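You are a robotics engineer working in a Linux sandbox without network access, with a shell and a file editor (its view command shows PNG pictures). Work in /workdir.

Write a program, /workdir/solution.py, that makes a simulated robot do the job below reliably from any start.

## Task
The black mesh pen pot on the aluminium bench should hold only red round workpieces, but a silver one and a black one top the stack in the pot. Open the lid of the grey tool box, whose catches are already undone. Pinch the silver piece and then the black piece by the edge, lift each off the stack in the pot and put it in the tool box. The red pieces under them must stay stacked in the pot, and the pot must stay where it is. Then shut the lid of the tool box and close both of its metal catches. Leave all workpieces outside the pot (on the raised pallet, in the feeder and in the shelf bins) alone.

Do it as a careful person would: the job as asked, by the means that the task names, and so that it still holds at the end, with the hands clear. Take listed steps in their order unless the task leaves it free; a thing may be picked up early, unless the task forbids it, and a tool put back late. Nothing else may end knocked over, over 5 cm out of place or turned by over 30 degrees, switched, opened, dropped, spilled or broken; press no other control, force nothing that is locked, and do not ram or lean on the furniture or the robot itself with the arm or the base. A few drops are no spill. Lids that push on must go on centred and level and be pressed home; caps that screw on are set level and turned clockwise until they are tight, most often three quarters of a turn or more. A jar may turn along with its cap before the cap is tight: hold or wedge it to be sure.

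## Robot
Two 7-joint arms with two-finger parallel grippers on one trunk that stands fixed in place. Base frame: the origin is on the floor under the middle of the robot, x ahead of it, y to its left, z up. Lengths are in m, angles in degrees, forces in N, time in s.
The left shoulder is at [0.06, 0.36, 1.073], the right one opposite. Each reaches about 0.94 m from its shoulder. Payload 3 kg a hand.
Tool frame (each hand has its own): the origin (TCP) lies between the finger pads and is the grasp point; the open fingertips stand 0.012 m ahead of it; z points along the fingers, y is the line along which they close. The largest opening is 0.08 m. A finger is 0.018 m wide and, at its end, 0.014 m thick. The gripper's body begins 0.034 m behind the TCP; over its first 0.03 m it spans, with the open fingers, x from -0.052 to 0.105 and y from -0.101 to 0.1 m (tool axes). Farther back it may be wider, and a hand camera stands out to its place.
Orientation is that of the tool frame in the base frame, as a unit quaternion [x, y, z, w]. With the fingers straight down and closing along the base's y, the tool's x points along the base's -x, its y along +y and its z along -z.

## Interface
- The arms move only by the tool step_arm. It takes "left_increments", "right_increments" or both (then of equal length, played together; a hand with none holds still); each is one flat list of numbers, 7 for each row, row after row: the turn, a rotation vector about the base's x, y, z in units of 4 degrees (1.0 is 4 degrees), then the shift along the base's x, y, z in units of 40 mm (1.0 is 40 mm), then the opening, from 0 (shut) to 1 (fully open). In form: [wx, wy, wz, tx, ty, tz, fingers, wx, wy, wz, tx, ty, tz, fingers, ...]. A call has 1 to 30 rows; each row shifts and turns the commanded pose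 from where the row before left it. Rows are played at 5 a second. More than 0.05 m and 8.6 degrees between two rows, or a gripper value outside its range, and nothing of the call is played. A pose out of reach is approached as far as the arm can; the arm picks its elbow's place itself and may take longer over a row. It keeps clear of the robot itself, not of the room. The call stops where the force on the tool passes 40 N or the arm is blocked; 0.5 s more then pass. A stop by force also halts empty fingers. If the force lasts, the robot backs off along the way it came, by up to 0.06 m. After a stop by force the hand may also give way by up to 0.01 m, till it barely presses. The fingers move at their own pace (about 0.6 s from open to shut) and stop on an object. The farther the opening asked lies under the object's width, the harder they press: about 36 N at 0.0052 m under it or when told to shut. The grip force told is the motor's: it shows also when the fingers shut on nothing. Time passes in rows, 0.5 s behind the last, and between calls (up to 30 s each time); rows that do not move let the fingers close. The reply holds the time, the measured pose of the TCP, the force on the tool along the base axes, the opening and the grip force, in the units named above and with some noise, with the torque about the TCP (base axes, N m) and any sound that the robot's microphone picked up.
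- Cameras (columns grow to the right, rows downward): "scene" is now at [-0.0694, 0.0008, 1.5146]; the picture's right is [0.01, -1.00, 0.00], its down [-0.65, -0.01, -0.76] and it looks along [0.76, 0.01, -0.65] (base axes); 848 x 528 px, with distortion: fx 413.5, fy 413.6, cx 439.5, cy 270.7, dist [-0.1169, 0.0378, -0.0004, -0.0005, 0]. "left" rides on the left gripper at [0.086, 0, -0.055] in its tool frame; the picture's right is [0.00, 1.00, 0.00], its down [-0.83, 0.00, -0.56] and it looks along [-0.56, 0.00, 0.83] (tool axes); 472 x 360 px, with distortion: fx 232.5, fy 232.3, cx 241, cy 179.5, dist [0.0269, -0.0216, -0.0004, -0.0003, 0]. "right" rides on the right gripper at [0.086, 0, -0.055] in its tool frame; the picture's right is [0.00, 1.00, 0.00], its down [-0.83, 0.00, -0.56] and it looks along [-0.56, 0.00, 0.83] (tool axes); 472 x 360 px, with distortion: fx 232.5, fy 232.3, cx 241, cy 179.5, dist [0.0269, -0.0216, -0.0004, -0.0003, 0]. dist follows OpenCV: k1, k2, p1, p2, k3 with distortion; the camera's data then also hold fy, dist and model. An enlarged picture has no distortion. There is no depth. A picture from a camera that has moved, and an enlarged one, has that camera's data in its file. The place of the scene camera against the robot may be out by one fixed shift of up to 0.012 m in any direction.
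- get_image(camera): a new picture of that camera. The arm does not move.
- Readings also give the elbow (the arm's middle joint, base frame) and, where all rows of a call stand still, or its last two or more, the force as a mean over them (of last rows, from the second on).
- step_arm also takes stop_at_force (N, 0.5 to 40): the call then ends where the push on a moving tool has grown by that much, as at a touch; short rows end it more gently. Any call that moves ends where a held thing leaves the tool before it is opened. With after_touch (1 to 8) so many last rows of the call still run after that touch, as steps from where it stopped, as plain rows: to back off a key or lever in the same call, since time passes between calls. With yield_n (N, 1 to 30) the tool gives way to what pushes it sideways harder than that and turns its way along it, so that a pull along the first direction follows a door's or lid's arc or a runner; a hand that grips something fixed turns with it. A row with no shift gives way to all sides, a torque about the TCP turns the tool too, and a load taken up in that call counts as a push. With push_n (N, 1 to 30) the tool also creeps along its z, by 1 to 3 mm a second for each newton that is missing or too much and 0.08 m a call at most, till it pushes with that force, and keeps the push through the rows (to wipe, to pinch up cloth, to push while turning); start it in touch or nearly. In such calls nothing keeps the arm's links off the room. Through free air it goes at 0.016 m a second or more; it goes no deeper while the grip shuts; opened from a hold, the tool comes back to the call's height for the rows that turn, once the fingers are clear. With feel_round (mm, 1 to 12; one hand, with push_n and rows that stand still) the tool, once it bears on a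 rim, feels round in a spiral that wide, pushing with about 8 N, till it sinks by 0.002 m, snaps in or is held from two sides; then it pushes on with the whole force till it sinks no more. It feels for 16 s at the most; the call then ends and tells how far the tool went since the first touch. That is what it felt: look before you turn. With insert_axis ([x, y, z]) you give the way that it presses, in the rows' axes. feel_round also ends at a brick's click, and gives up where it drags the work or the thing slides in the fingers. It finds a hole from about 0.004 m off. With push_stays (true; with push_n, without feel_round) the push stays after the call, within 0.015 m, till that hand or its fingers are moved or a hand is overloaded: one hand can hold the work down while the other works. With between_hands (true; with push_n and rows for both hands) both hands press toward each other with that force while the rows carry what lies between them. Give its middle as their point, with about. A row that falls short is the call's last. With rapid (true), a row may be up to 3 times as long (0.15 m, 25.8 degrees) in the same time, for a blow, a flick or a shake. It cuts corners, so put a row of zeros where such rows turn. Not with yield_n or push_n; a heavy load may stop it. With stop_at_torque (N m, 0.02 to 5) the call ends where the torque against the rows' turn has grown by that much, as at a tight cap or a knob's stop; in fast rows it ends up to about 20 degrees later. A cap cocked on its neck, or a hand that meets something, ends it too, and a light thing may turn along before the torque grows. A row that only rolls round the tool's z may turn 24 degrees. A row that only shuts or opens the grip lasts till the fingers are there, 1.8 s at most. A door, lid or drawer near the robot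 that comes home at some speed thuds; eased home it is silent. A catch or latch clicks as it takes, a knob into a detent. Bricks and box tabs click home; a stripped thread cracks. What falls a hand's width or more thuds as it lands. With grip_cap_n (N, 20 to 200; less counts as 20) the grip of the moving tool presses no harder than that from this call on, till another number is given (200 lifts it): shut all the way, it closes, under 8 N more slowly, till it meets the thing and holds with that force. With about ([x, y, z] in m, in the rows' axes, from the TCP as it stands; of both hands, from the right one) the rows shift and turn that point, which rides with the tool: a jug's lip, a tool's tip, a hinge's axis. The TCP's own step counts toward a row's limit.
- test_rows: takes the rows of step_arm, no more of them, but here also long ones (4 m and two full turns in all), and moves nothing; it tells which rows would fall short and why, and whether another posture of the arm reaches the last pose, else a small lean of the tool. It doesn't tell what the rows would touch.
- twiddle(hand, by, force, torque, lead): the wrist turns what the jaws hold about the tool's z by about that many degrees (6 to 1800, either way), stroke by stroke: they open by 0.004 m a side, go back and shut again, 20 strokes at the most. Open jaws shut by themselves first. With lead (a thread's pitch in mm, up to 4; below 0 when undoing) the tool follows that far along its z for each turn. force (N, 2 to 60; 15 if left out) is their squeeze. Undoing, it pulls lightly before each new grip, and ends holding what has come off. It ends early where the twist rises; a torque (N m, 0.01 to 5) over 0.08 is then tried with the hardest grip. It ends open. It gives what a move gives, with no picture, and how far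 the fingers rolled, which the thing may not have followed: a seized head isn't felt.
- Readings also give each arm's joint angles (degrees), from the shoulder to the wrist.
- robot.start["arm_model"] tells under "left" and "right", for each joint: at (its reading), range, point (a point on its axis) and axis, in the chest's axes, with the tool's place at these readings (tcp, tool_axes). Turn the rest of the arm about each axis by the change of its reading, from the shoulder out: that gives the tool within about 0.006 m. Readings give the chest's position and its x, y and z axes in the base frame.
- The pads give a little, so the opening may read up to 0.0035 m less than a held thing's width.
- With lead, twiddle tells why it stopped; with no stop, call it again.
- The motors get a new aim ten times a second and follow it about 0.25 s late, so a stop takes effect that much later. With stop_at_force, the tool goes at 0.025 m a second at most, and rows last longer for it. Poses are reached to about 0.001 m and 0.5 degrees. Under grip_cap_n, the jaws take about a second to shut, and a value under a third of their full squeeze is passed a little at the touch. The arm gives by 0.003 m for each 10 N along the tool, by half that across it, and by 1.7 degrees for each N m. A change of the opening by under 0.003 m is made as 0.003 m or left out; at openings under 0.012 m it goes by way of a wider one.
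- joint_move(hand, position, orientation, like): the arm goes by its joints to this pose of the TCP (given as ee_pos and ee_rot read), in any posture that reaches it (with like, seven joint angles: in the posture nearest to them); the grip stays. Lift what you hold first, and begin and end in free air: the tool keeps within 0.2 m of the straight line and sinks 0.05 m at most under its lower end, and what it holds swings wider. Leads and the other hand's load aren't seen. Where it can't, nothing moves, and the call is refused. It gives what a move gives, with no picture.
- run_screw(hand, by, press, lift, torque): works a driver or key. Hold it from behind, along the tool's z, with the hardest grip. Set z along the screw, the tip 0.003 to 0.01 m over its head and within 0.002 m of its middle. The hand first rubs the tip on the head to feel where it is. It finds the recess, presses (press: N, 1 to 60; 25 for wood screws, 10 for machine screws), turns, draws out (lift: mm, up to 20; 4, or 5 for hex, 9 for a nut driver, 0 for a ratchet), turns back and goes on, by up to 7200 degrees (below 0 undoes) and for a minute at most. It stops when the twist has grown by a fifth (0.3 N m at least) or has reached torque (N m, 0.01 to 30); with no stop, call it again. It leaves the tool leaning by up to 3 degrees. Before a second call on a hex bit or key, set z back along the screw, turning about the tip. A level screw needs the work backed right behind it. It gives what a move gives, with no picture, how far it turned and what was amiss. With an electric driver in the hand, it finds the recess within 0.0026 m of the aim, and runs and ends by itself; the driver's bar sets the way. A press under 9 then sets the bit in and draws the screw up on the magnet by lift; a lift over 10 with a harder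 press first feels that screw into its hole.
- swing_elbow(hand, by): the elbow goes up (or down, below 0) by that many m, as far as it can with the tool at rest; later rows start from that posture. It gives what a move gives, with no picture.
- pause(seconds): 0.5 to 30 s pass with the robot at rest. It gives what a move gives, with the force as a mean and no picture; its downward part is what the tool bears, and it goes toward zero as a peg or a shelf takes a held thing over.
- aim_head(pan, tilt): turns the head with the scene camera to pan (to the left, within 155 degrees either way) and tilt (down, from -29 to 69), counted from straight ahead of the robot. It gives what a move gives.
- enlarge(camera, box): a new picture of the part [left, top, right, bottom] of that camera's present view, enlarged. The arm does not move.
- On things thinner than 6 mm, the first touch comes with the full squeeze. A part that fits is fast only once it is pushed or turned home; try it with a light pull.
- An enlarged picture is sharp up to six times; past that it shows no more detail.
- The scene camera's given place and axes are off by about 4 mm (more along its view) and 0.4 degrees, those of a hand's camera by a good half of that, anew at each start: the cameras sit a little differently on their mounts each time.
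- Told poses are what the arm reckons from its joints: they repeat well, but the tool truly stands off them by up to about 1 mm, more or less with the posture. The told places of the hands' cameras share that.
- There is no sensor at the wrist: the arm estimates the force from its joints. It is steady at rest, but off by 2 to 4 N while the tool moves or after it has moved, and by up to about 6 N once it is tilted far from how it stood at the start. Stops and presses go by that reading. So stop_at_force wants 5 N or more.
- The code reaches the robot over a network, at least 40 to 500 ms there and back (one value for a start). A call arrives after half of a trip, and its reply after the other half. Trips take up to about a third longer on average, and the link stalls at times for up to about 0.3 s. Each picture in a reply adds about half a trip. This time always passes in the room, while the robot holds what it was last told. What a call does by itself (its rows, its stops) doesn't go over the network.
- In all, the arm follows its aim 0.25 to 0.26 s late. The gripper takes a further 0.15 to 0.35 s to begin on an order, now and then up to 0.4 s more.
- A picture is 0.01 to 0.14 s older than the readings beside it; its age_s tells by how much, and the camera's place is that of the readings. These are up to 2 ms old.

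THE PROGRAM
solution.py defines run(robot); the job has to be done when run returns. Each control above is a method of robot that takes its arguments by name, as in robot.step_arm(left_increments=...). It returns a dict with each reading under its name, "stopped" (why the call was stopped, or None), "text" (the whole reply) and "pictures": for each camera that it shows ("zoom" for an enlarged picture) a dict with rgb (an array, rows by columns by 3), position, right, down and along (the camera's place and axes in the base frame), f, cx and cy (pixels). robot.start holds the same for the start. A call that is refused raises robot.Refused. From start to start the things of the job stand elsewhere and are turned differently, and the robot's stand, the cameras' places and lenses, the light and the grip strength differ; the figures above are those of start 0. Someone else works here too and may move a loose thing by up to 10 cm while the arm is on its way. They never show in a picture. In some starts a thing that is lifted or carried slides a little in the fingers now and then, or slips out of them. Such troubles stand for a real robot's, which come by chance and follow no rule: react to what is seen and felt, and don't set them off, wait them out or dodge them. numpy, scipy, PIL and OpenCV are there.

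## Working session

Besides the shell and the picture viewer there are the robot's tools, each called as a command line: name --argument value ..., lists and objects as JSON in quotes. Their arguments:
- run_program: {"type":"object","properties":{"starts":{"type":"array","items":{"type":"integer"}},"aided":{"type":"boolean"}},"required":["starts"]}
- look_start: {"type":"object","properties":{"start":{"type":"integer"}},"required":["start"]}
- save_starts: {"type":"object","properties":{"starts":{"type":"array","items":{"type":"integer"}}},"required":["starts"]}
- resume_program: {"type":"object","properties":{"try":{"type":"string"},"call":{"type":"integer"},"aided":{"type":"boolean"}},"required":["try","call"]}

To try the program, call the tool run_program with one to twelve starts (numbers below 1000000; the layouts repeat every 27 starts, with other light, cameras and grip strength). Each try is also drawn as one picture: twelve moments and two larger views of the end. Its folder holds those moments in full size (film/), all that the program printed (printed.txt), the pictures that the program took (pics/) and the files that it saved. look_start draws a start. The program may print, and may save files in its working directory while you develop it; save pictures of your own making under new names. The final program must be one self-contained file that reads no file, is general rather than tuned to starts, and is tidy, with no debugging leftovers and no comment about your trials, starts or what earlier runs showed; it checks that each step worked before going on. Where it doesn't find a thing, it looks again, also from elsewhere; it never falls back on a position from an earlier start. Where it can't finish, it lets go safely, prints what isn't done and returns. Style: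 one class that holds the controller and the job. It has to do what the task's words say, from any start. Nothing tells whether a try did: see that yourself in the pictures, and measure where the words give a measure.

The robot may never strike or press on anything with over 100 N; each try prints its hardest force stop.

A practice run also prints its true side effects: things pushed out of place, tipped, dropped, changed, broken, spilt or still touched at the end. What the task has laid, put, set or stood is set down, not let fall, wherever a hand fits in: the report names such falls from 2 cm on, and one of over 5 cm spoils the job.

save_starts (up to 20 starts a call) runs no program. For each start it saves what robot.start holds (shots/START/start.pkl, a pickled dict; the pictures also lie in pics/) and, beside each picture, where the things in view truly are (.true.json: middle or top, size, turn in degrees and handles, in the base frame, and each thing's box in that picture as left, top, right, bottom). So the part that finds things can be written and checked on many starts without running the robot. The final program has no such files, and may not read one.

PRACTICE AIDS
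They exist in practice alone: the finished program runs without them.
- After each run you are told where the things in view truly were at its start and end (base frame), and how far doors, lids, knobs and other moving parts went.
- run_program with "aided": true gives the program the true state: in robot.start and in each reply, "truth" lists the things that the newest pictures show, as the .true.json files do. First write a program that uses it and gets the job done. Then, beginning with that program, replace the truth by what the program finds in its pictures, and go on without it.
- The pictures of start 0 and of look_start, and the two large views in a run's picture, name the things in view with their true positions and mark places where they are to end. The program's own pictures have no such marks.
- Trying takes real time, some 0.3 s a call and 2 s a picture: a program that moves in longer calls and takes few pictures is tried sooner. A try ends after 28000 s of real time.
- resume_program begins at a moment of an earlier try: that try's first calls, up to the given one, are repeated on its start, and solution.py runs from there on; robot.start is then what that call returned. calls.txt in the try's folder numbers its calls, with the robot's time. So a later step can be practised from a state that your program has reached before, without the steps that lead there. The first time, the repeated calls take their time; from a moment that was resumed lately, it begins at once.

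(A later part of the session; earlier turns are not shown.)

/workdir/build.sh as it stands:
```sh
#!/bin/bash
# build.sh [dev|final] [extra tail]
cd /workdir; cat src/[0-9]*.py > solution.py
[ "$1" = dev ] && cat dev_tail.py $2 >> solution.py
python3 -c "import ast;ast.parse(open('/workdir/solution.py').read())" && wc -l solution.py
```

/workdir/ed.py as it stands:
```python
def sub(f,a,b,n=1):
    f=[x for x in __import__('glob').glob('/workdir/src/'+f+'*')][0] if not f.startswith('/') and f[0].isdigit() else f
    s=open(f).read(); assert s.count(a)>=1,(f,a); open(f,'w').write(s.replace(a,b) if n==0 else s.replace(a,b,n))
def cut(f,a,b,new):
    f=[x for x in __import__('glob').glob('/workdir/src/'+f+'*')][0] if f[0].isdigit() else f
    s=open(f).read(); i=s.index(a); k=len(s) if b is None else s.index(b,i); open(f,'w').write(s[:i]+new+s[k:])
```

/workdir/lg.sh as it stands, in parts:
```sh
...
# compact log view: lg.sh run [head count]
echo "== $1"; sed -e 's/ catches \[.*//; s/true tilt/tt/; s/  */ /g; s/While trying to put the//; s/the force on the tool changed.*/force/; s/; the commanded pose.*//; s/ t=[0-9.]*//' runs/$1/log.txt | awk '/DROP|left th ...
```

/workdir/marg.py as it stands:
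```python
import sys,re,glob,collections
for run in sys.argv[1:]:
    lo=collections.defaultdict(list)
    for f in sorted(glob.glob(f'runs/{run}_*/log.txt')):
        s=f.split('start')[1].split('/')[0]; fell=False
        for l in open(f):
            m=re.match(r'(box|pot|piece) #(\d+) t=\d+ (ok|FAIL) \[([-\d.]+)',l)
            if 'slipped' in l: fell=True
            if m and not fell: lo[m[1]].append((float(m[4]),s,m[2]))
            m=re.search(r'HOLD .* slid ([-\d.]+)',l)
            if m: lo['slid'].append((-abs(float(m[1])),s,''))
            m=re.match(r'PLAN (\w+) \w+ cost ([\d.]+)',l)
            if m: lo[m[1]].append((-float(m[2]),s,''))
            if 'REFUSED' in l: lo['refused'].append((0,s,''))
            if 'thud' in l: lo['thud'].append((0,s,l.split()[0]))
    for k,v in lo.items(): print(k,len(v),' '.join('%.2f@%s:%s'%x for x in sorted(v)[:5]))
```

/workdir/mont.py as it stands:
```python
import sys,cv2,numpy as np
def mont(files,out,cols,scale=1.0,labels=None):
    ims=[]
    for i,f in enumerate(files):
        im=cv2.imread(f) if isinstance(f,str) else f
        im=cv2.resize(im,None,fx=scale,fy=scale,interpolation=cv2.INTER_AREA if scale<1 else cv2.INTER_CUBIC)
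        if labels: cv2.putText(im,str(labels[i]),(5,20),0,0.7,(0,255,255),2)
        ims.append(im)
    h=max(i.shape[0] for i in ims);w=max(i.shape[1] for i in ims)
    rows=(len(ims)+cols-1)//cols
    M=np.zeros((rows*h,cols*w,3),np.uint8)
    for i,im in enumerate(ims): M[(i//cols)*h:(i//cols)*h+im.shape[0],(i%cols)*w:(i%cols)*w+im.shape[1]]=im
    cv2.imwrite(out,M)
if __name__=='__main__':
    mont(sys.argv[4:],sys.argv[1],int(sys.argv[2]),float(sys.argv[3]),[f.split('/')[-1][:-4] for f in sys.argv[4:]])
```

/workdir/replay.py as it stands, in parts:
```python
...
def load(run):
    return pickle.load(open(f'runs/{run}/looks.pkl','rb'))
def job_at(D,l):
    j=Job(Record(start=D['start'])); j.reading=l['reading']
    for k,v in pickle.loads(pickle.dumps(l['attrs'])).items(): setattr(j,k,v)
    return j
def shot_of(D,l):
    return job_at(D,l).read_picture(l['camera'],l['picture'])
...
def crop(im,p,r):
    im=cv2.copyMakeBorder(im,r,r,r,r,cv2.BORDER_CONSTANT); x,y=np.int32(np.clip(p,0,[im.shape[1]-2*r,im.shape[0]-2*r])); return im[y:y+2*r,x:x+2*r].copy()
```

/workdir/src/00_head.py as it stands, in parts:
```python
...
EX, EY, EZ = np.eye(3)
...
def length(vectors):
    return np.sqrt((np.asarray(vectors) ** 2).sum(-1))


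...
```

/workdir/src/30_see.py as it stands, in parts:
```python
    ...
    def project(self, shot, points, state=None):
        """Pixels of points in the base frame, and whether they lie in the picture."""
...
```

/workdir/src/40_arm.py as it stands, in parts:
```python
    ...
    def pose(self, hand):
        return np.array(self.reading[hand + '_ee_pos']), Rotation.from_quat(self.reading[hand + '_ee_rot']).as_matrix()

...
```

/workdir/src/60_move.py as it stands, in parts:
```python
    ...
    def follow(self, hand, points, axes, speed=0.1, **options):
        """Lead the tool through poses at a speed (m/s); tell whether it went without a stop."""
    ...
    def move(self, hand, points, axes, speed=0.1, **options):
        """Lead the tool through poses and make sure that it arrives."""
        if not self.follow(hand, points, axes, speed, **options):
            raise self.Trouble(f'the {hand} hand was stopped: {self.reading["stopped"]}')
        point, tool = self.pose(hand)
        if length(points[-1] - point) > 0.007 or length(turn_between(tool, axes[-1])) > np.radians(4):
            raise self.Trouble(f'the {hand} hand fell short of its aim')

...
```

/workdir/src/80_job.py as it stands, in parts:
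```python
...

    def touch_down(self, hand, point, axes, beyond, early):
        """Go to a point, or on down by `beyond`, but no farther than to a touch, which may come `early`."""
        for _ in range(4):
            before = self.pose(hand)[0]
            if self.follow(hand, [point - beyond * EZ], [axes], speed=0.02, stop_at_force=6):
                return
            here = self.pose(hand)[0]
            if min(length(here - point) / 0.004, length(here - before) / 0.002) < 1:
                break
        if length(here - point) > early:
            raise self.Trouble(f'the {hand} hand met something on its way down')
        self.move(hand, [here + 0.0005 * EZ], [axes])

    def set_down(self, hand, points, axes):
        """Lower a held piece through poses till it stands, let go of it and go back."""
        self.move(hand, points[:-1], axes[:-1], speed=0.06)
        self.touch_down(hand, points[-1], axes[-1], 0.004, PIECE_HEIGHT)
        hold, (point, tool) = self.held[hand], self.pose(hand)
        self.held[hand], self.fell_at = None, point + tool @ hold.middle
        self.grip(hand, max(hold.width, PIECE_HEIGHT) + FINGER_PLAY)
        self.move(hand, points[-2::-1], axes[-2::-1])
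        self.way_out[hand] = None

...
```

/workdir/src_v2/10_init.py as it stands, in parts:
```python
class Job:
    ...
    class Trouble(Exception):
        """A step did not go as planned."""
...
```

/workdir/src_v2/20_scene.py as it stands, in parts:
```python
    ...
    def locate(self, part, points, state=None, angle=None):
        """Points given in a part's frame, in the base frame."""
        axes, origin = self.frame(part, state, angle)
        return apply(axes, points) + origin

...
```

run_program --starts '[124,125,126,127,128,129,130,131,132,133,134,135]'

```text
start 124: the program ran to its end; ended at 213 s after 124 calls; force stops 0; side effects: none; picture: runs/026_start124/film.png
truly, at the start (base frame, m): tool box lid middle [0.475, -0.123, 0.946], turned to -0.0 degrees (shut 0.0, open 105.0); round workpiece middle [0.48, 0.21, 0.897], turned -90.0 degrees; tool box middle [0.476, -0.124, 0.841], turned 149.0 degrees; round workpiece middle [0.48, 0.21, 0.874], turned -90.0 degrees; tool box left catch middle [0.529, -0.286, 0.861], turned to 100.0 degrees (shut 0.0, open 100.0); tool box right catch middle [0.644, -0.093, 0.861], turned to 100.0 degrees (shut 0.0, open 100.0); round workpiece middle [0.48, 0.21, 0.852], turned -90.0 degrees; round workpiece middle [0.48, 0.21, 0.829], turned -90.0 degrees; pen pot middle [0.48, 0.21, 0.829], turned -90.0 degrees
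truly, at the end (base frame, m): tool box lid middle [0.471, -0.12, 0.946], turned to -0.0 degrees (shut 0.0, open 105.0); round workpiece middle [0.475, -0.037, 0.795], turned -171.0 degrees; tool box middle [0.472, -0.121, 0.841], turned 149.0 degrees; round workpiece middle [0.506, -0.106, 0.795], turned 129.0 degrees; tool box left catch middle [0.507, -0.272, 0.901], turned to 0.0 degrees (shut 0.0, open 100.0); tool box right catch middle [0.622, -0.08, 0.901], turned to 0.0 degrees (shut 0.0, open 100.0); round workpiece middle [0.486, 0.211, 0.852], turned -89.0 degrees
truly, parts that move: tool box lid turns from 0 (shut) to 105 (open) degrees: -0 at the start, -0 to 105 on the way, -0 at the end; tool box left catch turns from 0 (shut) to 100 (open) degrees: 100 at the start, -0 to 100 on the way, 0 at the end; tool box right catch turns from 0 (shut) to 100 (open) degrees: 100 at the start, -0 to 100 on the way, 0 at the end; emergency stop button slides from 0 (shut) to 6 (open) mm: 0 at the start, 0 to 0 on the way, 0 at the end; TEST key slides from 0 (shut) to 2 (open) mm: -0 at the start, -0 to -0 on the way, -0 at the end; FEED key slides from 0 (shut) to 2 (open) mm: -0 at the start, -0 to -0 on the way, -0 at the end; main switch turns from 0 (shut) to 90 (open) degrees: 0 at the start, 0 to 0 on the way, 0 at the end; feeder pusher slides from 0 (shut) to 75 (open) mm: 0 at the start, 0 to 0 on the way, 0 at the end
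The job is done.

start 125: the program ran to its end; ended at 224 s after 122 calls; force stops 0; side effects: none; picture: runs/026_start125/film.png
truly, at the start (base frame, m): tool box lid middle [0.572, -0.183, 0.946], turned to -0.0 degrees (shut 0.0, open 105.0); round workpiece middle [0.53, 0.21, 0.897], turned -90.0 degrees; tool box middle [0.573, -0.181, 0.841], turned -100.0 degrees; round workpiece middle [0.53, 0.21, 0.874], turned -90.0 degrees; tool box left catch middle [0.705, -0.075, 0.861], turned to 100.0 degrees (shut 0.0, open 100.0); tool box right catch middle [0.485, -0.035, 0.861], turned to 100.0 degrees (shut 0.0, open 100.0); round workpiece middle [0.53, 0.21, 0.852], turned -90.0 degrees; round workpiece middle [0.53, 0.21, 0.829], turned -90.0 degrees
truly, at the end (base frame, m): tool box lid middle [0.571, -0.197, 0.946], turned to -0.0 degrees (shut 0.0, open 105.0); tool box middle [0.571, -0.195, 0.841], turned -99.0 degrees; tool box left catch middle [0.699, -0.107, 0.901], turned to 0.0 degrees (shut 0.0, open 100.0); tool box right catch middle [0.478, -0.071, 0.901], turned to 0.0 degrees (shut 0.0, open 100.0); round workpiece middle [0.53, 0.21, 0.852], turned -90.0 degrees
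truly, parts that move: tool box lid turns from 0 (shut) to 105 (open) degrees: -0 at the start, -0 to 105 on the way, -0 at the end; tool box left catch turns from 0 (shut) to 100 (open) degrees: 100 at the start, -0 to 100 on the way, 0 at the end; tool box right catch turns from 0 (shut) to 100 (open) degrees: 100 at the start, -0 to 100 on the way, 0 at the end; emergency stop button slides from 0 (shut) to 6 (open) mm: 0 at the start, 0 to 0 on the way, 0 at the end; main switch turns from 0 (shut) to 90 (open) degrees: 0 at the start, 0 to 0 on the way, 0 at the end; top bench drawer unit drawer slides from 0 (shut) to 455 (open) mm: 0 at the start, 0 to 0 on the way, 0 at the end; feeder pusher slides from 0 (shut) to 75 (open) mm: 0 at the start, 0 to 0 on the way, 0 at the end; FEED key slides from 0 (shut) to 2 (open) mm: -0 at the start, -0 to -0 on the way, -0 at the end
The job is done.

start 126: the program ran to its end; ended at 227 s after 119 calls; force stops 0; side effects: none; picture: runs/026_start126/film.png
truly, at the start (base frame, m): tool box lid middle [0.608, -0.106, 0.946], turned to -0.0 degrees (shut 0.0, open 105.0); round workpiece middle [0.58, 0.21, 0.897], turned -90.0 degrees; tool box middle [0.609, -0.104, 0.841], turned -101.0 degrees; round workpiece middle [0.58, 0.21, 0.874], turned -90.0 degrees; tool box left catch middle [0.743, 0.001, 0.861], turned to 100.0 degrees (shut 0.0, open 100.0); tool box right catch middle [0.522, 0.043, 0.861], turned to 100.0 degrees (shut 0.0, open 100.0); round workpiece middle [0.58, 0.21, 0.852], turned -90.0 degrees
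truly, at the end (base frame, m): tool box lid middle [0.609, -0.112, 0.946], turned to -0.0 degrees (shut 0.0, open 105.0); tool box middle [0.61, -0.111, 0.841], turned -101.0 degrees; tool box left catch middle [0.74, -0.026, 0.901], turned to 0.0 degrees (shut 0.0, open 100.0); tool box right catch middle [0.519, 0.016, 0.901], turned to 0.0 degrees (shut 0.0, open 100.0); round workpiece middle [0.58, 0.21, 0.852], turned -90.0 degrees
truly, parts that move: tool box lid turns from 0 (shut) to 105 (open) degrees: -0 at the start, -0 to 105 on the way, -0 at the end; tool box left catch turns from 0 (shut) to 100 (open) degrees: 100 at the start, -0 to 100 on the way, 0 at the end; tool box right catch turns from 0 (shut) to 100 (open) degrees: 100 at the start, -0 to 100 on the way, 0 at the end; emergency stop button slides from 0 (shut) to 6 (open) mm: 0 at the start, 0 to 0 on the way, 0 at the end; TEST key slides from 0 (shut) to 2 (open) mm: -0 at the start, -0 to -0 on the way, -0 at the end; FEED key slides from 0 (shut) to 2 (open) mm: -0 at the start, -0 to -0 on the way, -0 at the end; main switch turns from 0 (shut) to 90 (open) degrees: 0 at the start, 0 to 0 on the way, 0 at the end; top bench drawer unit drawer slides from 0 (shut) to 455 (open) mm: 0 at the start, 0 to 0 on the way, 0 at the end
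The job is done.

start 127: the program ran to its end; ended at 207 s after 121 calls; force stops 0; side effects: none; picture: runs/026_start127/film.png
truly, at the start (base frame, m): tool box lid middle [0.522, -0.161, 0.946], turned to -0.0 degrees (shut 0.0, open 105.0); round workpiece middle [0.53, 0.26, 0.897], turned -90.0 degrees; tool box middle [0.523, -0.163, 0.841], turned 100.0 degrees; round workpiece middle [0.53, 0.26, 0.874], turned -90.0 degrees; tool box left catch middle [0.436, -0.309, 0.861], turned to 100.0 degrees (shut 0.0, open 100.0); tool box right catch middle [0.656, -0.269, 0.861], turned to 100.0 degrees (shut 0.0, open 100.0); round workpiece middle [0.53, 0.26, 0.852], turned -90.0 degrees
truly, at the end (base frame, m): tool box lid middle [0.52, -0.155, 0.946], turned to -0.0 degrees (shut 0.0, open 105.0); round workpiece middle [0.589, -0.104, 0.795], turned -119.0 degrees; tool box middle [0.521, -0.157, 0.841], turned 100.0 degrees; round workpiece middle [0.599, -0.166, 0.795], turned 170.0 degrees; tool box left catch middle [0.43, -0.282, 0.901], turned to 0.0 degrees (shut 0.0, open 100.0); tool box right catch middle [0.65, -0.242, 0.901], turned to 0.0 degrees (shut 0.0, open 100.0); round workpiece middle [0.53, 0.26, 0.852], turned -90.0 degrees
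truly, parts that move: tool box lid turns from 0 (shut) to 105 (open) degrees: -0 at the start, -0 to 105 on the way, -0 at the end; tool box left catch turns from 0 (shut) to 100 (open) degrees: 100 at the start, -0 to 100 on the way, 0 at the end; tool box right catch turns from 0 (shut) to 100 (open) degrees: 100 at the start, -0 to 100 on the way, 0 at the end; emergency stop button slides from 0 (shut) to 6 (open) mm: 0 at the start, 0 to 0 on the way, 0 at the end; TEST key slides from 0 (shut) to 2 (open) mm: -0 at the start, -0 to -0 on the way, -0 at the end; main switch turns from 0 (shut) to 90 (open) degrees: 0 at the start, 0 to 0 on the way, 0 at the end; top bench drawer unit drawer slides from 0 (shut) to 455 (open) mm: 0 at the start, 0 to 0 on the way, 0 at the end; feeder pusher slides from 0 (shut) to 75 (open) mm: 0 at the start, 0 to 0 on the way, 0 at the end
The job is done.

start 128: the program ran to its end; ended at 246 s after 131 calls; force stops 0; side effects: none; picture: runs/026_start128/film.png
truly, at the start (base frame, m): tool box lid middle [0.585, -0.171, 0.946], turned to -0.0 degrees (shut 0.0, open 105.0); round workpiece middle [0.806, 0.127, 0.897], turned -135.0 degrees; tool box middle [0.583, -0.17, 0.841], turned -17.0 degrees; round workpiece middle [0.806, 0.127, 0.874], turned -135.0 degrees; tool box left catch middle [0.493, -0.026, 0.861], turned to 100.0 degrees (shut 0.0, open 100.0); tool box right catch middle [0.428, -0.24, 0.861], turned to 100.0 degrees (shut 0.0, open 100.0); round workpiece middle [0.806, 0.127, 0.852], turned -135.0 degrees
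truly, at the end (base frame, m): tool box lid middle [0.589, -0.171, 0.946], turned to -0.0 degrees (shut 0.0, open 105.0); tool box middle [0.588, -0.17, 0.841], turned -17.0 degrees; tool box left catch middle [0.518, -0.032, 0.901], turned to 0.0 degrees (shut 0.0, open 100.0); tool box right catch middle [0.452, -0.246, 0.901], turned to 0.0 degrees (shut 0.0, open 100.0); round workpiece middle [0.806, 0.127, 0.852], turned -135.0 degrees
truly, parts that move: tool box lid turns from 0 (shut) to 105 (open) degrees: -0 at the start, -0 to 105 on the way, -0 at the end; tool box left catch turns from 0 (shut) to 100 (open) degrees: 100 at the start, -0 to 100 on the way, 0 at the end; tool box right catch turns from 0 (shut) to 100 (open) degrees: 100 at the start, -0 to 100 on the way, 0 at the end; emergency stop button slides from 0 (shut) to 6 (open) mm: 0 at the start, 0 to 0 on the way, 0 at the end; TEST key slides from 0 (shut) to 2 (open) mm: -0 at the start, -0 to -0 on the way, -0 at the end; FEED key slides from 0 (shut) to 2 (open) mm: -0 at the start, -0 to -0 on the way, -0 at the end; feeder pusher slides from 0 (shut) to 75 (open) mm: 0 at the start, 0 to 0 on the way, 0 at the end; top bench drawer unit drawer slides from 0 (shut) to 455 (open) mm: 0 at the start, 0 to 0 on the way, 0 at the end
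The job is done.

start 129: the program ran to its end; ended at 188 s after 113 calls; force stops 0; side effects: none; picture: runs/026_start129/film.png
truly, at the start (base frame, m): tool box lid middle [0.622, -0.037, 0.946], turned to -0.0 degrees (shut 0.0, open 105.0); round workpiece middle [0.53, 0.26, 0.897], turned -90.0 degrees; tool box middle [0.621, -0.038, 0.841], turned 30.0 degrees; round workpiece middle [0.53, 0.26, 0.874], turned -90.0 degrees; tool box left catch middle [0.453, -0.006, 0.861], turned to 100.0 degrees (shut 0.0, open 100.0); tool box right catch middle [0.566, -0.199, 0.861], turned to 100.0 degrees (shut 0.0, open 100.0); round workpiece middle [0.53, 0.26, 0.852], turned -90.0 degrees
truly, at the end (base frame, m): tool box lid middle [0.626, -0.034, 0.946], turned to -0.0 degrees (shut 0.0, open 105.0); tool box middle [0.625, -0.035, 0.841], turned 30.0 degrees; tool box left catch middle [0.476, 0.008, 0.901], turned to 0.0 degrees (shut 0.0, open 100.0); tool box right catch middle [0.588, -0.186, 0.901], turned to 0.0 degrees (shut 0.0, open 100.0); round workpiece middle [0.531, 0.259, 0.852], turned -91.0 degrees
truly, parts that move: tool box lid turns from 0 (shut) to 105 (open) degrees: -0 at the start, -0 to 105 on the way, -0 at the end; tool box left catch turns from 0 (shut) to 100 (open) degrees: 100 at the start, -0 to 100 on the way, 0 at the end; tool box right catch turns from 0 (shut) to 100 (open) degrees: 100 at the start, -0 to 100 on the way, 0 at the end; main switch turns from 0 (shut) to 90 (open) degrees: 0 at the start, 0 to 0 on the way, 0 at the end; TEST key slides from 0 (shut) to 2 (open) mm: -0 at the start, -0 to -0 on the way, -0 at the end; emergency stop button slides from 0 (shut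) to 6 (open) mm: 0 at the start, 0 to 0 on the way, 0 at the end; top bench drawer unit drawer slides from 0 (shut) to 455 (open) mm: 0 at the start, 0 to 0 on the way, 0 at the end; feeder pusher slides from 0 (shut) to 75 (open) mm: 0 at the start, 0 to 0 on the way, 0 at the end
The job is done.

start 130: the program ran to its end; ended at 210 s after 121 calls; force stops 0; side effects: none; picture: runs/026_start130/film.png
truly, at the start (base frame, m): tool box lid middle [0.598, -0.162, 0.946], turned to -0.0 degrees (shut 0.0, open 105.0); round workpiece middle [0.58, 0.16, 0.897], turned -90.0 degrees; tool box middle [0.598, -0.164, 0.841], turned 73.0 degrees; round workpiece middle [0.58, 0.16, 0.874], turned -90.0 degrees; tool box left catch middle [0.454, -0.255, 0.861], turned to 100.0 degrees (shut 0.0, open 100.0); tool box right catch middle [0.669, -0.319, 0.861], turned to 100.0 degrees (shut 0.0, open 100.0); round workpiece middle [0.58, 0.16, 0.852], turned -90.0 degrees; round workpiece middle [0.58, 0.16, 0.829], turned -90.0 degrees; pen pot middle [0.58, 0.16, 0.829], turned -90.0 degrees
truly, at the end (base frame, m): tool box lid middle [0.601, -0.158, 0.946], turned to -0.0 degrees (shut 0.0, open 105.0); round workpiece middle [0.564, -0.186, 0.795], turned -77.0 degrees; tool box middle [0.601, -0.16, 0.841], turned 74.0 degrees; round workpiece middle [0.587, -0.111, 0.795], turned 63.0 degrees; tool box left catch middle [0.463, -0.231, 0.901], turned to 0.0 degrees (shut 0.0, open 100.0); tool box right catch middle [0.678, -0.295, 0.901], turned to 0.0 degrees (shut 0.0, open 100.0); round workpiece middle [0.58, 0.16, 0.852], turned -90.0 degrees
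truly, parts that move: tool box lid turns from 0 (shut) to 105 (open) degrees: -0 at the start, -0 to 105 on the way, -0 at the end; tool box left catch turns from 0 (shut) to 100 (open) degrees: 100 at the start, -0 to 100 on the way, 0 at the end; tool box right catch turns from 0 (shut) to 100 (open) degrees: 100 at the start, -0 to 100 on the way, 0 at the end; emergency stop button slides from 0 (shut) to 6 (open) mm: 0 at the start, 0 to 0 on the way, 0 at the end; TEST key slides from 0 (shut) to 2 (open) mm: -0 at the start, -0 to -0 on the way, -0 at the end; main switch turns from 0 (shut) to 90 (open) degrees: 0 at the start, 0 to 0 on the way, 0 at the end; clip handle turns from -1 (shut) to 23 (open) degrees: -1.1 at the start, -1.1 to -1.1 on the way, -1.1 at the end; top bench drawer unit drawer slides from 0 (shut) to 455 (open) mm: 0 at the start, 0 to 0 on the way, 0 at the end
The job is done.

start 131: the program ran to its end; ended at 234 s after 118 calls; force stops 0; side effects: none; picture: runs/026_start131/film.png
truly, at the start (base frame, m): tool box lid middle [0.564, -0.088, 0.946], turned to -0.0 degrees (shut 0.0, open 105.0); round workpiece middle [0.53, 0.21, 0.897], turned -90.0 degrees; tool box middle [0.562, -0.089, 0.841], turned 25.0 degrees; round workpiece middle [0.53, 0.21, 0.874], turned -90.0 degrees; tool box left catch middle [0.399, -0.042, 0.861], turned to 100.0 degrees (shut 0.0, open 100.0); tool box right catch middle [0.495, -0.245, 0.861], turned to 100.0 degrees (shut 0.0, open 100.0); round workpiece middle [0.53, 0.21, 0.852], turned -90.0 degrees; round workpiece middle [0.53, 0.21, 0.829], turned -90.0 degrees; pen pot middle [0.53, 0.21, 0.829], turned -90.0 degrees
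truly, at the end (base frame, m): tool box lid middle [0.568, -0.087, 0.946], turned to -0.0 degrees (shut 0.0, open 105.0); tool box middle [0.567, -0.088, 0.841], turned 25.0 degrees; tool box left catch middle [0.422, -0.033, 0.901], turned to 0.0 degrees (shut 0.0, open 100.0); tool box right catch middle [0.518, -0.235, 0.901], turned to 0.0 degrees (shut 0.0, open 100.0); round workpiece middle [0.53, 0.21, 0.852], turned -90.0 degrees
truly, parts that move: tool box lid turns from 0 (shut) to 105 (open) degrees: -0 at the start, -0 to 105 on the way, -0 at the end; tool box left catch turns from 0 (shut) to 100 (open) degrees: 100 at the start, -0 to 100 on the way, 0 at the end; tool box right catch turns from 0 (shut) to 100 (open) degrees: 100 at the start, -0 to 100 on the way, 0 at the end; main switch turns from 0 (shut) to 90 (open) degrees: 0 at the start, 0 to 0 on the way, 0 at the end; FEED key slides from 0 (shut) to 2 (open) mm: -0 at the start, -0 to -0 on the way, -0 at the end; TEST key slides from 0 (shut) to 2 (open) mm: -0 at the start, -0 to -0 on the way, -0 at the end; emergency stop button slides from 0 (shut) to 6 (open) mm: 0 at the start, 0 to 0 on the way, 0 at the end; top bench drawer unit drawer slides from 0 (shut) to 455 (open) mm: 0 at the start, 0 to 0 on the way, 0 at the end
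The job is done.

start 132: the program ran to its end; ended at 192 s after 122 calls; force stops 0; side effects: none; picture: runs/026_start132/film.png
truly, at the start (base frame, m): tool box lid middle [0.495, -0.199, 0.946], turned to -0.0 degrees (shut 0.0, open 105.0); round workpiece middle [0.53, 0.16, 0.897], turned -90.0 degrees; tool box middle [0.493, -0.2, 0.841], turned 23.0 degrees; round workpiece middle [0.53, 0.16, 0.874], turned -90.0 degrees; tool box left catch middle [0.332, -0.146, 0.861], turned to 100.0 degrees (shut 0.0, open 100.0); tool box right catch middle [0.419, -0.353, 0.861], turned to 100.0 degrees (shut 0.0, open 100.0); round workpiece middle [0.53, 0.16, 0.852], turned -90.0 degrees
truly, at the end (base frame, m): tool box lid middle [0.498, -0.196, 0.946], turned to -0.0 degrees (shut 0.0, open 105.0); tool box middle [0.496, -0.196, 0.841], turned 23.0 degrees; tool box left catch middle [0.353, -0.135, 0.901], turned to 0.0 degrees (shut 0.0, open 100.0); tool box right catch middle [0.44, -0.341, 0.901], turned to 0.0 degrees (shut 0.0, open 100.0); round workpiece middle [0.531, 0.159, 0.852], turned -90.0 degrees
truly, parts that move: tool box lid turns from 0 (shut) to 105 (open) degrees: -0 at the start, -0 to 105 on the way, -0 at the end; tool box left catch turns from 0 (shut) to 100 (open) degrees: 100 at the start, -0 to 100 on the way, 0 at the end; tool box right catch turns from 0 (shut) to 100 (open) degrees: 100 at the start, -0 to 100 on the way, 0 at the end; main switch turns from 0 (shut) to 90 (open) degrees: 0 at the start, 0 to 0 on the way, 0 at the end; FEED key slides from 0 (shut) to 2 (open) mm: -0 at the start, -0 to -0 on the way, -0 at the end; TEST key slides from 0 (shut) to 2 (open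) mm: -0 at the start, -0 to -0 on the way, -0 at the end; emergency stop button slides from 0 (shut) to 6 (open) mm: 0 at the start, 0 to 0 on the way, 0 at the end; top bench drawer unit drawer slides from 0 (shut) to 455 (open) mm: 0 at the start, 0 to 0 on the way, 0 at the end
The job is done.

start 133: the program ran to its end; ended at 202 s after 123 calls; force stops 0; side effects: none; picture: runs/026_start133/film.png
truly, at the start (base frame, m): tool box lid middle [0.634, -0.073, 0.946], turned to -0.0 degrees (shut 0.0, open 105.0); round workpiece middle [0.58, 0.26, 0.897], turned -90.0 degrees; tool box middle [0.633, -0.074, 0.841], turned 41.0 degrees; round workpiece middle [0.58, 0.26, 0.874], turned -90.0 degrees; tool box left catch middle [0.463, -0.075, 0.861], turned to 100.0 degrees (shut 0.0, open 100.0); tool box right catch middle [0.611, -0.243, 0.861], turned to 100.0 degrees (shut 0.0, open 100.0); round workpiece middle [0.58, 0.26, 0.852], turned -90.0 degrees
truly, at the end (base frame, m): tool box lid middle [0.638, -0.068, 0.946], turned to -0.0 degrees (shut 0.0, open 105.0); tool box middle [0.637, -0.069, 0.841], turned 42.0 degrees; tool box left catch middle [0.482, -0.057, 0.901], turned to 0.0 degrees (shut 0.0, open 100.0); tool box right catch middle [0.632, -0.224, 0.901], turned to 0.0 degrees (shut 0.0, open 100.0); round workpiece middle [0.585, 0.262, 0.852], turned -90.0 degrees
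truly, parts that move: tool box lid turns from 0 (shut) to 105 (open) degrees: -0 at the start, -0 to 105 on the way, -0 at the end; tool box left catch turns from 0 (shut) to 100 (open) degrees: 100 at the start, -0 to 100 on the way, 0 at the end; tool box right catch turns from 0 (shut) to 100 (open) degrees: 100 at the start, -0 to 100 on the way, 0 at the end; emergency stop button slides from 0 (shut) to 6 (open) mm: 0 at the start, 0 to 0 on the way, 0 at the end; TEST key slides from 0 (shut) to 2 (open) mm: -0 at the start, -0 to -0 on the way, -0 at the end; main switch turns from 0 (shut) to 90 (open) degrees: 0 at the start, 0 to 0 on the way, 0 at the end; top bench drawer unit drawer slides from 0 (shut) to 455 (open) mm: 0 at the start, 0 to 0 on the way, 0 at the end; FEED key slides from 0 (shut) to 2 (open) mm: -0 at the start, -0 to -0 on the way, -0 at the end
The job is done.

start 134: the program ran to its end; ended at 212 s after 119 calls; force stops 0; side effects: none; picture: runs/026_start134/film.png
truly, at the start (base frame, m): tool box lid middle [0.523, 0.069, 0.946], turned to -0.0 degrees (shut 0.0, open 105.0); round workpiece middle [0.53, 0.26, 0.897], turned -90.0 degrees; tool box middle [0.522, 0.071, 0.841], turned -81.0 degrees; round workpiece middle [0.53, 0.26, 0.874], turned -90.0 degrees; tool box left catch middle [0.612, 0.215, 0.861], turned to 100.0 degrees (shut 0.0, open 100.0); tool box right catch middle [0.391, 0.179, 0.861], turned to 100.0 degrees (shut 0.0, open 100.0); round workpiece middle [0.53, 0.26, 0.852], turned -90.0 degrees
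truly, at the end (base frame, m): tool box lid middle [0.523, 0.06, 0.946], turned to -0.0 degrees (shut 0.0, open 105.0); tool box middle [0.523, 0.062, 0.841], turned -81.0 degrees; tool box left catch middle [0.616, 0.186, 0.901], turned to 0.0 degrees (shut 0.0, open 100.0); tool box right catch middle [0.395, 0.15, 0.901], turned to 0.0 degrees (shut 0.0, open 100.0); round workpiece middle [0.53, 0.26, 0.852], turned -90.0 degrees
truly, parts that move: tool box lid turns from 0 (shut) to 105 (open) degrees: -0 at the start, -0 to 105 on the way, -0 at the end; tool box left catch turns from 0 (shut) to 100 (open) degrees: 100 at the start, -0 to 100 on the way, 0 at the end; tool box right catch turns from 0 (shut) to 100 (open) degrees: 100 at the start, -0 to 100 on the way, 0 at the end; main switch turns from 0 (shut) to 90 (open) degrees: 0 at the start, 0 to 0 on the way, 0 at the end; FEED key slides from 0 (shut) to 2 (open) mm: -0 at the start, -0 to -0 on the way, -0 at the end; TEST key slides from 0 (shut) to 2 (open) mm: -0 at the start, -0 to -0 on the way, -0 at the end; emergency stop button slides from 0 (shut) to 6 (open) mm: 0 at the start, 0 to 0 on the way, 0 at the end; top bench drawer unit drawer slides from 0 (shut) to 455 (open) mm: 0 at the start, 0 to 0 on the way, 0 at the end
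The job is done.

start 135: the program ran to its end; ended at 205 s after 119 calls; force stops 0; side effects: none; picture: runs/026_start135/film.png
truly, at the start (base frame, m): tool box lid middle [0.564, -0.193, 0.946], turned to -0.0 degrees (shut 0.0, open 105.0); round workpiece middle [0.58, 0.16, 0.897], turned -90.0 degrees; tool box middle [0.563, -0.195, 0.841], turned 61.0 degrees; round workpiece middle [0.58, 0.16, 0.874], turned -90.0 degrees; tool box left catch middle [0.403, -0.254, 0.861], turned to 100.0 degrees (shut 0.0, open 100.0); tool box right catch middle [0.6, -0.361, 0.861], turned to 100.0 degrees (shut 0.0, open 100.0); round workpiece middle [0.58, 0.16, 0.852], turned -90.0 degrees; round workpiece middle [0.58, 0.16, 0.829], turned -90.0 degrees
truly, at the end (base frame, m): tool box lid middle [0.567, -0.187, 0.946], turned to -0.0 degrees (shut 0.0, open 105.0); round workpiece middle [0.484, -0.184, 0.795], turned -89.0 degrees; tool box middle [0.566, -0.189, 0.841], turned 62.0 degrees; round workpiece middle [0.579, -0.233, 0.795], turned -138.0 degrees; tool box left catch middle [0.416, -0.231, 0.901], turned to 0.0 degrees (shut 0.0, open 100.0); tool box right catch middle [0.614, -0.337, 0.901], turned to 0.0 degrees (shut 0.0, open 100.0); round workpiece middle [0.58, 0.16, 0.852], turned -90.0 degrees
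truly, parts that move: tool box lid turns from 0 (shut) to 105 (open) degrees: -0 at the start, -0 to 105 on the way, -0 at the end; tool box left catch turns from 0 (shut) to 100 (open) degrees: 100 at the start, -0 to 100 on the way, 0 at the end; tool box right catch turns from 0 (shut) to 100 (open) degrees: 100 at the start, -0 to 100 on the way, 0 at the end; emergency stop button slides from 0 (shut) to 6 (open) mm: 0 at the start, 0 to 0 on the way, 0 at the end; main switch turns from 0 (shut) to 90 (open) degrees: 0 at the start, 0 to 0 on the way, 0 at the end; clip handle turns from -1 (shut) to 23 (open) degrees: -1.1 at the start, -1.1 to -1.1 on the way, -1.1 at the end; top bench drawer unit drawer slides from 0 (shut) to 455 (open) mm: 0 at the start, 0 to 0 on the way, 0 at the end; FEED key slides from 0 (shut) to 2 (open) mm: -0 at the start, -0 to -0 on the way, -0 at the end
The job is done.
```

```bash
cd /workdir && python3 marg.py 026; for s in 124 133; do echo == $s; grep -v '^box\|travel post' runs/026_start$s/log.txt | sed -e 's/  */ /g; s/the force on the tool changed.*/force/; s/; the commanded pose.*//' | awk '/PLAN pick/{n++} n>=1' | awk '/PLAN lid/{exit} 1' | cut -c1-150; done
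```

```text
box 120 0.65@135:23 0.66@126:16 0.67@125:16 0.68@127:24 0.68@127:52
pot 72 0.61@131:10 0.63@130:10 0.63@131:33 0.64@128:32 0.64@132:36
lid_route 24 -3.50@132: -3.30@132: -3.20@133: -2.60@129: -2.60@133:
pick_route 24 -10.50@124: -10.30@124: -3.70@130: -3.50@130: -3.30@135:
piece 120 0.48@128:80 0.54@131:38 0.55@127:36 0.56@124:83 0.57@125:77
slid 48 -2.90@131: -2.70@124: -2.70@125: -2.70@135: -2.60@126:
stow_route 24 -3.70@124: -2.80@124: -2.10@125: -1.90@126: -1.80@134:
refused 2 0.00@124: 0.00@124:
catch_route 24 -5.10@132: -3.70@134: -3.50@132: -2.80@135: -2.70@126:
== 124
PLAN pick_route right cost 10.3 [230.0, 16.0] 
pot #37 t=67 ok [0.72, 0.71, 0.71] at [0.48 0.21 0.896]
piece #37 t=67 ok [0.68] at [0.48 0.211 0.896] tilt 1
pot #41 t=70 ok [0.69, 0.69, 0.69] at [0.48 0.21 0.896]
piece #41 t=70 ok [0.6] at [0.478 0.209 0.896] tilt 1
 grip #44 0.0394 28.9 at [0.4763, 0.2087, 0.9031]
piece #46 t=78 ok [0.74, 0.73, 0.66] at [0.49 0.226 0.967] tilt 0
 HOLD [ 4.3 -0.9 5.2] slid -0.2
PLAN stow_route right cost 3.7 [0.04, -0.075, 0.0, 16.0, 0.0] 
 REFUSED 49 joint_move it found no way there; nothing moved
piece #54 t=87 ok [0.83, 0.76, 0.68] at [ 0.495 -0.046 0.942] tilt 1
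 HOLD [ 3.8 -1. 5.4] slid 0.2
 #56 step_arm t=94.2 stopped in row 8 (right hand): force
 follow #56 touch_down set_down off [-0. -0.6 4.5] [0. 0.1 0. ] F [-0.5, -0.8, 1.4] z 0.8010
 follow #59 move set_down off [ 1.4 -0.4 0.7] [ 0. -0.1 -0.1] F [-1.2, -0.8, 0.7] z 0.9498
piece #60 t=99 ok [0.79, 0.46, 0.4] at [ 0.478 -0.037 0.794] tilt 1
PLAN pick_route right cost 10.5 [110.0, -24.0] 
pot #66 t=115 ok [0.72, 0.71, 0.15] at [0.48 0.21 0.874]
piece #66 t=115 ok [0.67] at [0.479 0.212 0.874] tilt 1
pot #69 t=117 ok [0.69, 0.69, 0.17] at [0.48 0.21 0.874]
piece #69 t=117 ok [0.75] at [0.48 0.211 0.874] tilt 0
 follow #71 touch_down take_piece off [-0.7 1. 2.3] [0.2 0.1 0.1] F [-3.1, 0.3, 5.0] z 0.8926
 grip #72 0.0389 28.9 at [0.4793, 0.2119, 0.8926]
 follow #73 move take_piece off [-0.6 -0.5 -2. ] [-0. -0.1 0.2] F [-0.3, 0.6, 0.0] z 0.9582
piece #74 t=125 ok [0.79, 0.77, 0.75] at [0.47 0.238 0.937] tilt 1
 HOLD [-8.9 -0.9 19.6] slid 2.7
PLAN stow_route right cost 2.8 [-0.025, -0.03, 180.0, -8.0, 0.0] 
 REFUSED 78 joint_move it found no way there; nothing moved
piece #83 t=135 ok [0.56, 0.47, 0.41] at [ 0.518 -0.114 0.948] tilt 16
 HOLD [-8. -0. 19.4] slid -0.3
 #85 step_arm t=142.4 stopped in row 8 (right hand): force
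 follow #85 touch_down set_down off [ 1. -0.8 2.4] [0.1 0.1 0. ] F [-0.3, -0.1, 2.1] z 0.8176
 follow #86 move touch_down off [-1.1 1.1 -0.6] [0.1 0.1 0. ] F [-0.2, -0.3, 1.4] z 0.8175
piece #89 t=147 ok [0.74, 0.4, 0.36] at [ 0.51 -0.108 0.794] tilt 0
== 133
PLAN pick_route left cost 2.5 [300.0, 8.0] 
pot #35 t=59 ok [0.7, 0.7, 0.69] at [0.579 0.261 0.896]
piece #35 t=59 ok [0.66] at [0.58 0.261 0.896] tilt 1
pot #39 t=63 ok [0.7, 0.69, 0.67] at [0.58 0.261 0.896]
piece #39 t=63 ok [0.62] at [0.58 0.261 0.896] tilt 1
 grip #42 0.0393 24.6 at [0.5803, 0.2601, 0.9011]
piece #44 t=71 ok [0.77, 0.76, 0.42] at [0.575 0.269 0.969] tilt 1
 HOLD [ 0.7 -0.2 4.6] slid -0.3
PLAN stow_route left cost 1.5 [-0.04, 0.075, 180.0, 8.0, 0.0] 
piece #50 t=79 ok [0.82, 0.82, 0.68] at [ 0.564 -0.034 0.943] tilt 1
 HOLD [ 1.4 -0. 4.8] slid 0.2
 #52 step_arm t=85.5 stopped in row 8 (left hand): force
 follow #52 touch_down set_down off [ 0.7 -1.1 4.6] [ 0.1 -0. -0.4] F [-0.8, -1.4, -0.5] z 0.7995
piece #56 t=90 ok [0.75, 0.45, 0.38] at [ 0.556 -0.042 0.794] tilt 1
PLAN pick_route left cost 2.2 [300.0, 8.0] 
pot #62 t=100 ok [0.75, 0.75, 0.74] at [0.579 0.261 0.873]
piece #62 t=100 ok [0.77] at [0.58 0.26 0.873] tilt 1
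pot #65 t=102 ok [0.71, 0.7, 0.69] at [0.58 0.261 0.873]
piece #65 t=102 ok [0.74] at [0.58 0.26 0.874] tilt 1
 follow #67 touch_down take_piece off [1.2 0.6 2.9] [ 0.1 -0. -0. ] F [-1.1, -0.9, 4.7] z 0.8912
 grip #68 0.039 24.8 at [0.5816, 0.2596, 0.8915]
 follow #69 move take_piece off [-0.5 0.1 -2.4] [-0.1 0.4 -0. ] F [-0.4, -1.2, -1.0] z 0.9612
piece #70 t=109 ok [0.62, 0.6, 0.57] at [0.575 0.268 0.943] tilt 0
 HOLD [ 2.8 -0.5 17.8] slid 1.5
PLAN stow_route left cost 1.3 [-0.025, -0.03, 180.0, 0.0, 0.0] 
piece #78 t=120 ok [0.74, 0.67, 0.66] at [ 0.637 -0.109 0.945] tilt 7
 HOLD [ 2.4 0.8 19.2] slid 1.4
 follow #79 move set_down off [ 1.5 -1.2 -0.4] [ 0. -0.1 0. ] F [-0.7, -1.1, -0.2] z 0.8397
 #80 step_arm t=128.2 stopped in row 8 (left hand): force
 follow #80 touch_down set_down off [-0.3 -0.3 3.3] [0.1 0. 0. ] F [-1.1, -2.0, 1.0] z 0.8144
piece #84 t=133 ok [0.62, 0.35, 0.32] at [ 0.633 -0.111 0.794] tilt 1
```

```bash
cd /workdir && export OMP_NUM_THREADS=1 && cat replay.py; cat > potmove.py <<'EOF'
from replay import *
import glob
ims=[];lab=[]
for run in sys.argv[1:]:
    D=load(run); sc=[l for l in D['looks'] if l['camera']=='scene']
    for l in (sc[0],sc[-2],sc[-1]):
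        j=job_at(D,sc[-1]); sh=shot_of(D,sc[-1]); p=j.project(sh,j.locate('pot',0.05*EZ))[0]
        ims.append(cv2.resize(crop(l['picture']['rgb'][...,::-1].copy(),p,45),None,fx=4,fy=4,interpolation=cv2.INTER_CUBIC)); lab.append(run[-3:]+':%d'%l['n'])
        im=ims[-1]; im[180,::4]=(0,255,255); im[::4,180]=(0,255,255)
mont(ims,'v/a.png',3,1.0,lab)
EOF
python3 potmove.py 026_start124 026_start133
```

```text
from plandev import *
from mont import mont
def log(*a): print(*a)
def load(run):
    return pickle.load(open(f'runs/{run}/looks.pkl','rb'))
def job_at(D,l):
    j=Job(Record(start=D['start'])); j.reading=l['reading']
    for k,v in pickle.loads(pickle.dumps(l['attrs'])).items(): setattr(j,k,v)
    return j
def shot_of(D,l):
    return job_at(D,l).read_picture(l['camera'],l['picture'])
def things(l):
    T=l['truth']; T=T['things'] if isinstance(T,dict) else T
    return T or []
def pieces(l): return [t for t in things(l) if t['name']=='round workpiece']
def overlay(j,shot,pic,marks,scale=2):
    im=cv2.resize(pic['rgb'][...,::-1].copy(),None,fx=scale,fy=scale,interpolation=cv2.INTER_CUBIC)
    e=j.find_edges(shot,marks,4)
    if e is not None:
        ok=e.contrast*np.exp(-(e.offset/(1.2+0.001*e.scale))**2)
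        for p,o in zip(e.pixels,ok): cv2.circle(im,tuple(np.int32((p+0.5)*scale-0.5)),1,(0,255,0) if o>0.5 else (0,0,255),-1)
    return im
def crop(im,p,r):
    im=cv2.copyMakeBorder(im,r,r,r,r,cv2.BORDER_CONSTANT); x,y=np.int32(np.clip(p,0,[im.shape[1]-2*r,im.shape[0]-2*r])); return im[y:y+2*r,x:x+2*r].copy()
```

View /workdir/v/a.png

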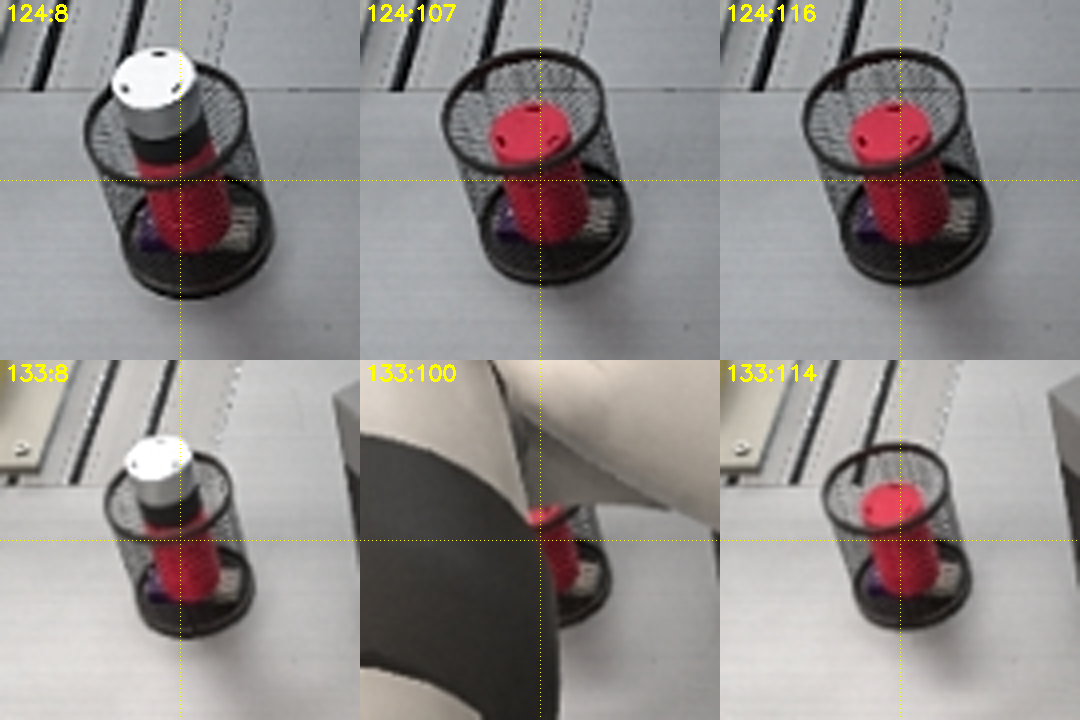

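```bash
cd /workdir && python3 - <<'EOF'
import sys; sys.path.insert(0,'/workdir')
from ed import *
cut('80', "    def touch_down(self", "    def set_down(", '''    def touch_down(self, hand, point, axes, beyond, early):
        """Go to a point, or on down by `beyond` to a touch, which may come `early`, and ease off from that."""
        aim = point - beyond * EZ
        for _ in range(4):
            before = self.pose(hand)[0]
            arrived = self.follow(hand, [aim], [axes], speed=0.02, stop_at_force=6)
            here = self.pose(hand)[0]
            if arrived or length(here - point) < 0.004 or length(here - before) < 0.002:
                break
        if not arrived and length(here - point) > early:
            raise self.Trouble(f'the {hand} hand met something on its way down')
        if beyond or not arrived:
            pressed = max(here[2] - aim[2], 0) if arrived else 0
            self.move(hand, [here + (pressed + 0.0005) * EZ], [axes])

''')
EOF
./build.sh dev; grep -h 'touch_down take_piece\|take_piece off' runs/02[56]_*/log.txt | sed 's/  */ /g' | grep touch_down | cut -c1-120 | head -30
```

```text
1564 solution.py
 follow #61 touch_down take_piece off [ 0.4 -0.5 2.2] [0.1 0. 0.4] F [-0.2, -0.2, 0.0] z 0.8896
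 follow #68 touch_down take_piece off [0.3 0.3 2.9] [ 0.2 -0.1 -0.3] F [1.1, -0.3, 0.8] z 0.8904
 follow #62 touch_down take_piece off [0.8 0.2 2.7] [ 0. 0.3 -0. ] F [1.2, -1.4, 0.5] z 0.8899
 follow #62 touch_down take_piece off [ 0.5 -0.3 2.9] [-0.2 -0.1 -0. ] F [-0.3, -0.3, 0.2] z 0.8903
 follow #136 touch_down take_piece off [-0.4 -0.7 2.9] [-0.1 0.1 -0.2] F [-1.4, 0.3, 3.5] z 0.8912
 follow #62 touch_down take_piece off [-0.4 -0. 3.1] [0.2 0. 0.2] F [2.5, 0.8, 0.3] z 0.8909
 follow #69 touch_down take_piece off [ 0.1 -0.2 2.8] [ 0. 0. -0.2] F [-0.3, 1.2, 1.4] z 0.8905
 follow #62 touch_down take_piece off [0.9 0.3 2.7] [0.1 0.1 0.2] F [0.7, -1.0, -0.9] z 0.8903
 follow #74 touch_down take_piece off [0. 0.8 2.6] [-0.1 -0. -0. ] F [-0.3, -2.5, 6.4] z 0.8913
 follow #64 touch_down take_piece off [-0. 0.5 2.1] [0. 0.1 0.4] F [0.9, -1.6, 1.6] z 0.8900
 follow #65 touch_down take_piece off [-0.2 0.3 2.3] [ 0.2 -0.4 -0.1] F [-0.3, 0.6, 3.1] z 0.8911
 follow #75 touch_down take_piece off [-1.1 1. 2. ] [-0. -0.1 0.1] F [-0.6, 0.6, 2.6] z 0.8928
 follow #71 touch_down take_piece off [-0.7 1. 2.3] [0.2 0.1 0.1] F [-3.1, 0.3, 5.0] z 0.8926
 follow #68 touch_down take_piece off [0.2 0.3 3.8] [ 0.2 0. -0.1] F [1.0, 0.5, 0.6] z 0.8914
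 follow #65 touch_down take_piece off [ 0.4 -0.4 2.6] [0. 0. 0.1] F [-0.7, 0.0, 1.1] z 0.8896
 follow #69 touch_down take_piece off [-0.5 0.6 2.4] [ 0.1 0.2 -0.1] F [-0.2, -1.0, 3.0] z 0.8918
 follow #70 touch_down take_piece off [0.3 0.5 3.2] [-0.1 -0. -0. ] F [-1.4, -1.0, 2.1] z 0.8908
 follow #64 touch_down take_piece off [0.1 0.1 3.2] [-0.1 0.1 0. ] F [1.6, -1.6, -2.0] z 0.8904
 follow #68 touch_down take_piece off [0.4 0.1 2.8] [ 0.1 -0. -0.1] F [-0.6, -0.3, 0.2] z 0.8912
 follow #68 touch_down take_piece off [-0. -0.4 3.1] [0. 0.1 0. ] F [-0.1, 0.0, 0.2] z 0.8903
 follow #66 touch_down take_piece off [-0.4 -0.7 3.1] [ 0. -0.1 -0.2] F [0.8, 0.2, -0.1] z 0.8904
 follow #67 touch_down take_piece off [1.2 0.6 2.9] [ 0.1 -0. -0. ] F [-1.1, -0.9, 4.7] z 0.8912
 follow #64 touch_down take_piece off [0. 0.3 2.7] [0. 0. 0.3] F [0.6, 2.7, 1.4] z 0.8901
 follow #69 touch_down take_piece off [0.2 0.2 2.7] [ 0. -0.2 -0.1] F [1.3, 0.5, 1.0] z 0.8913
```

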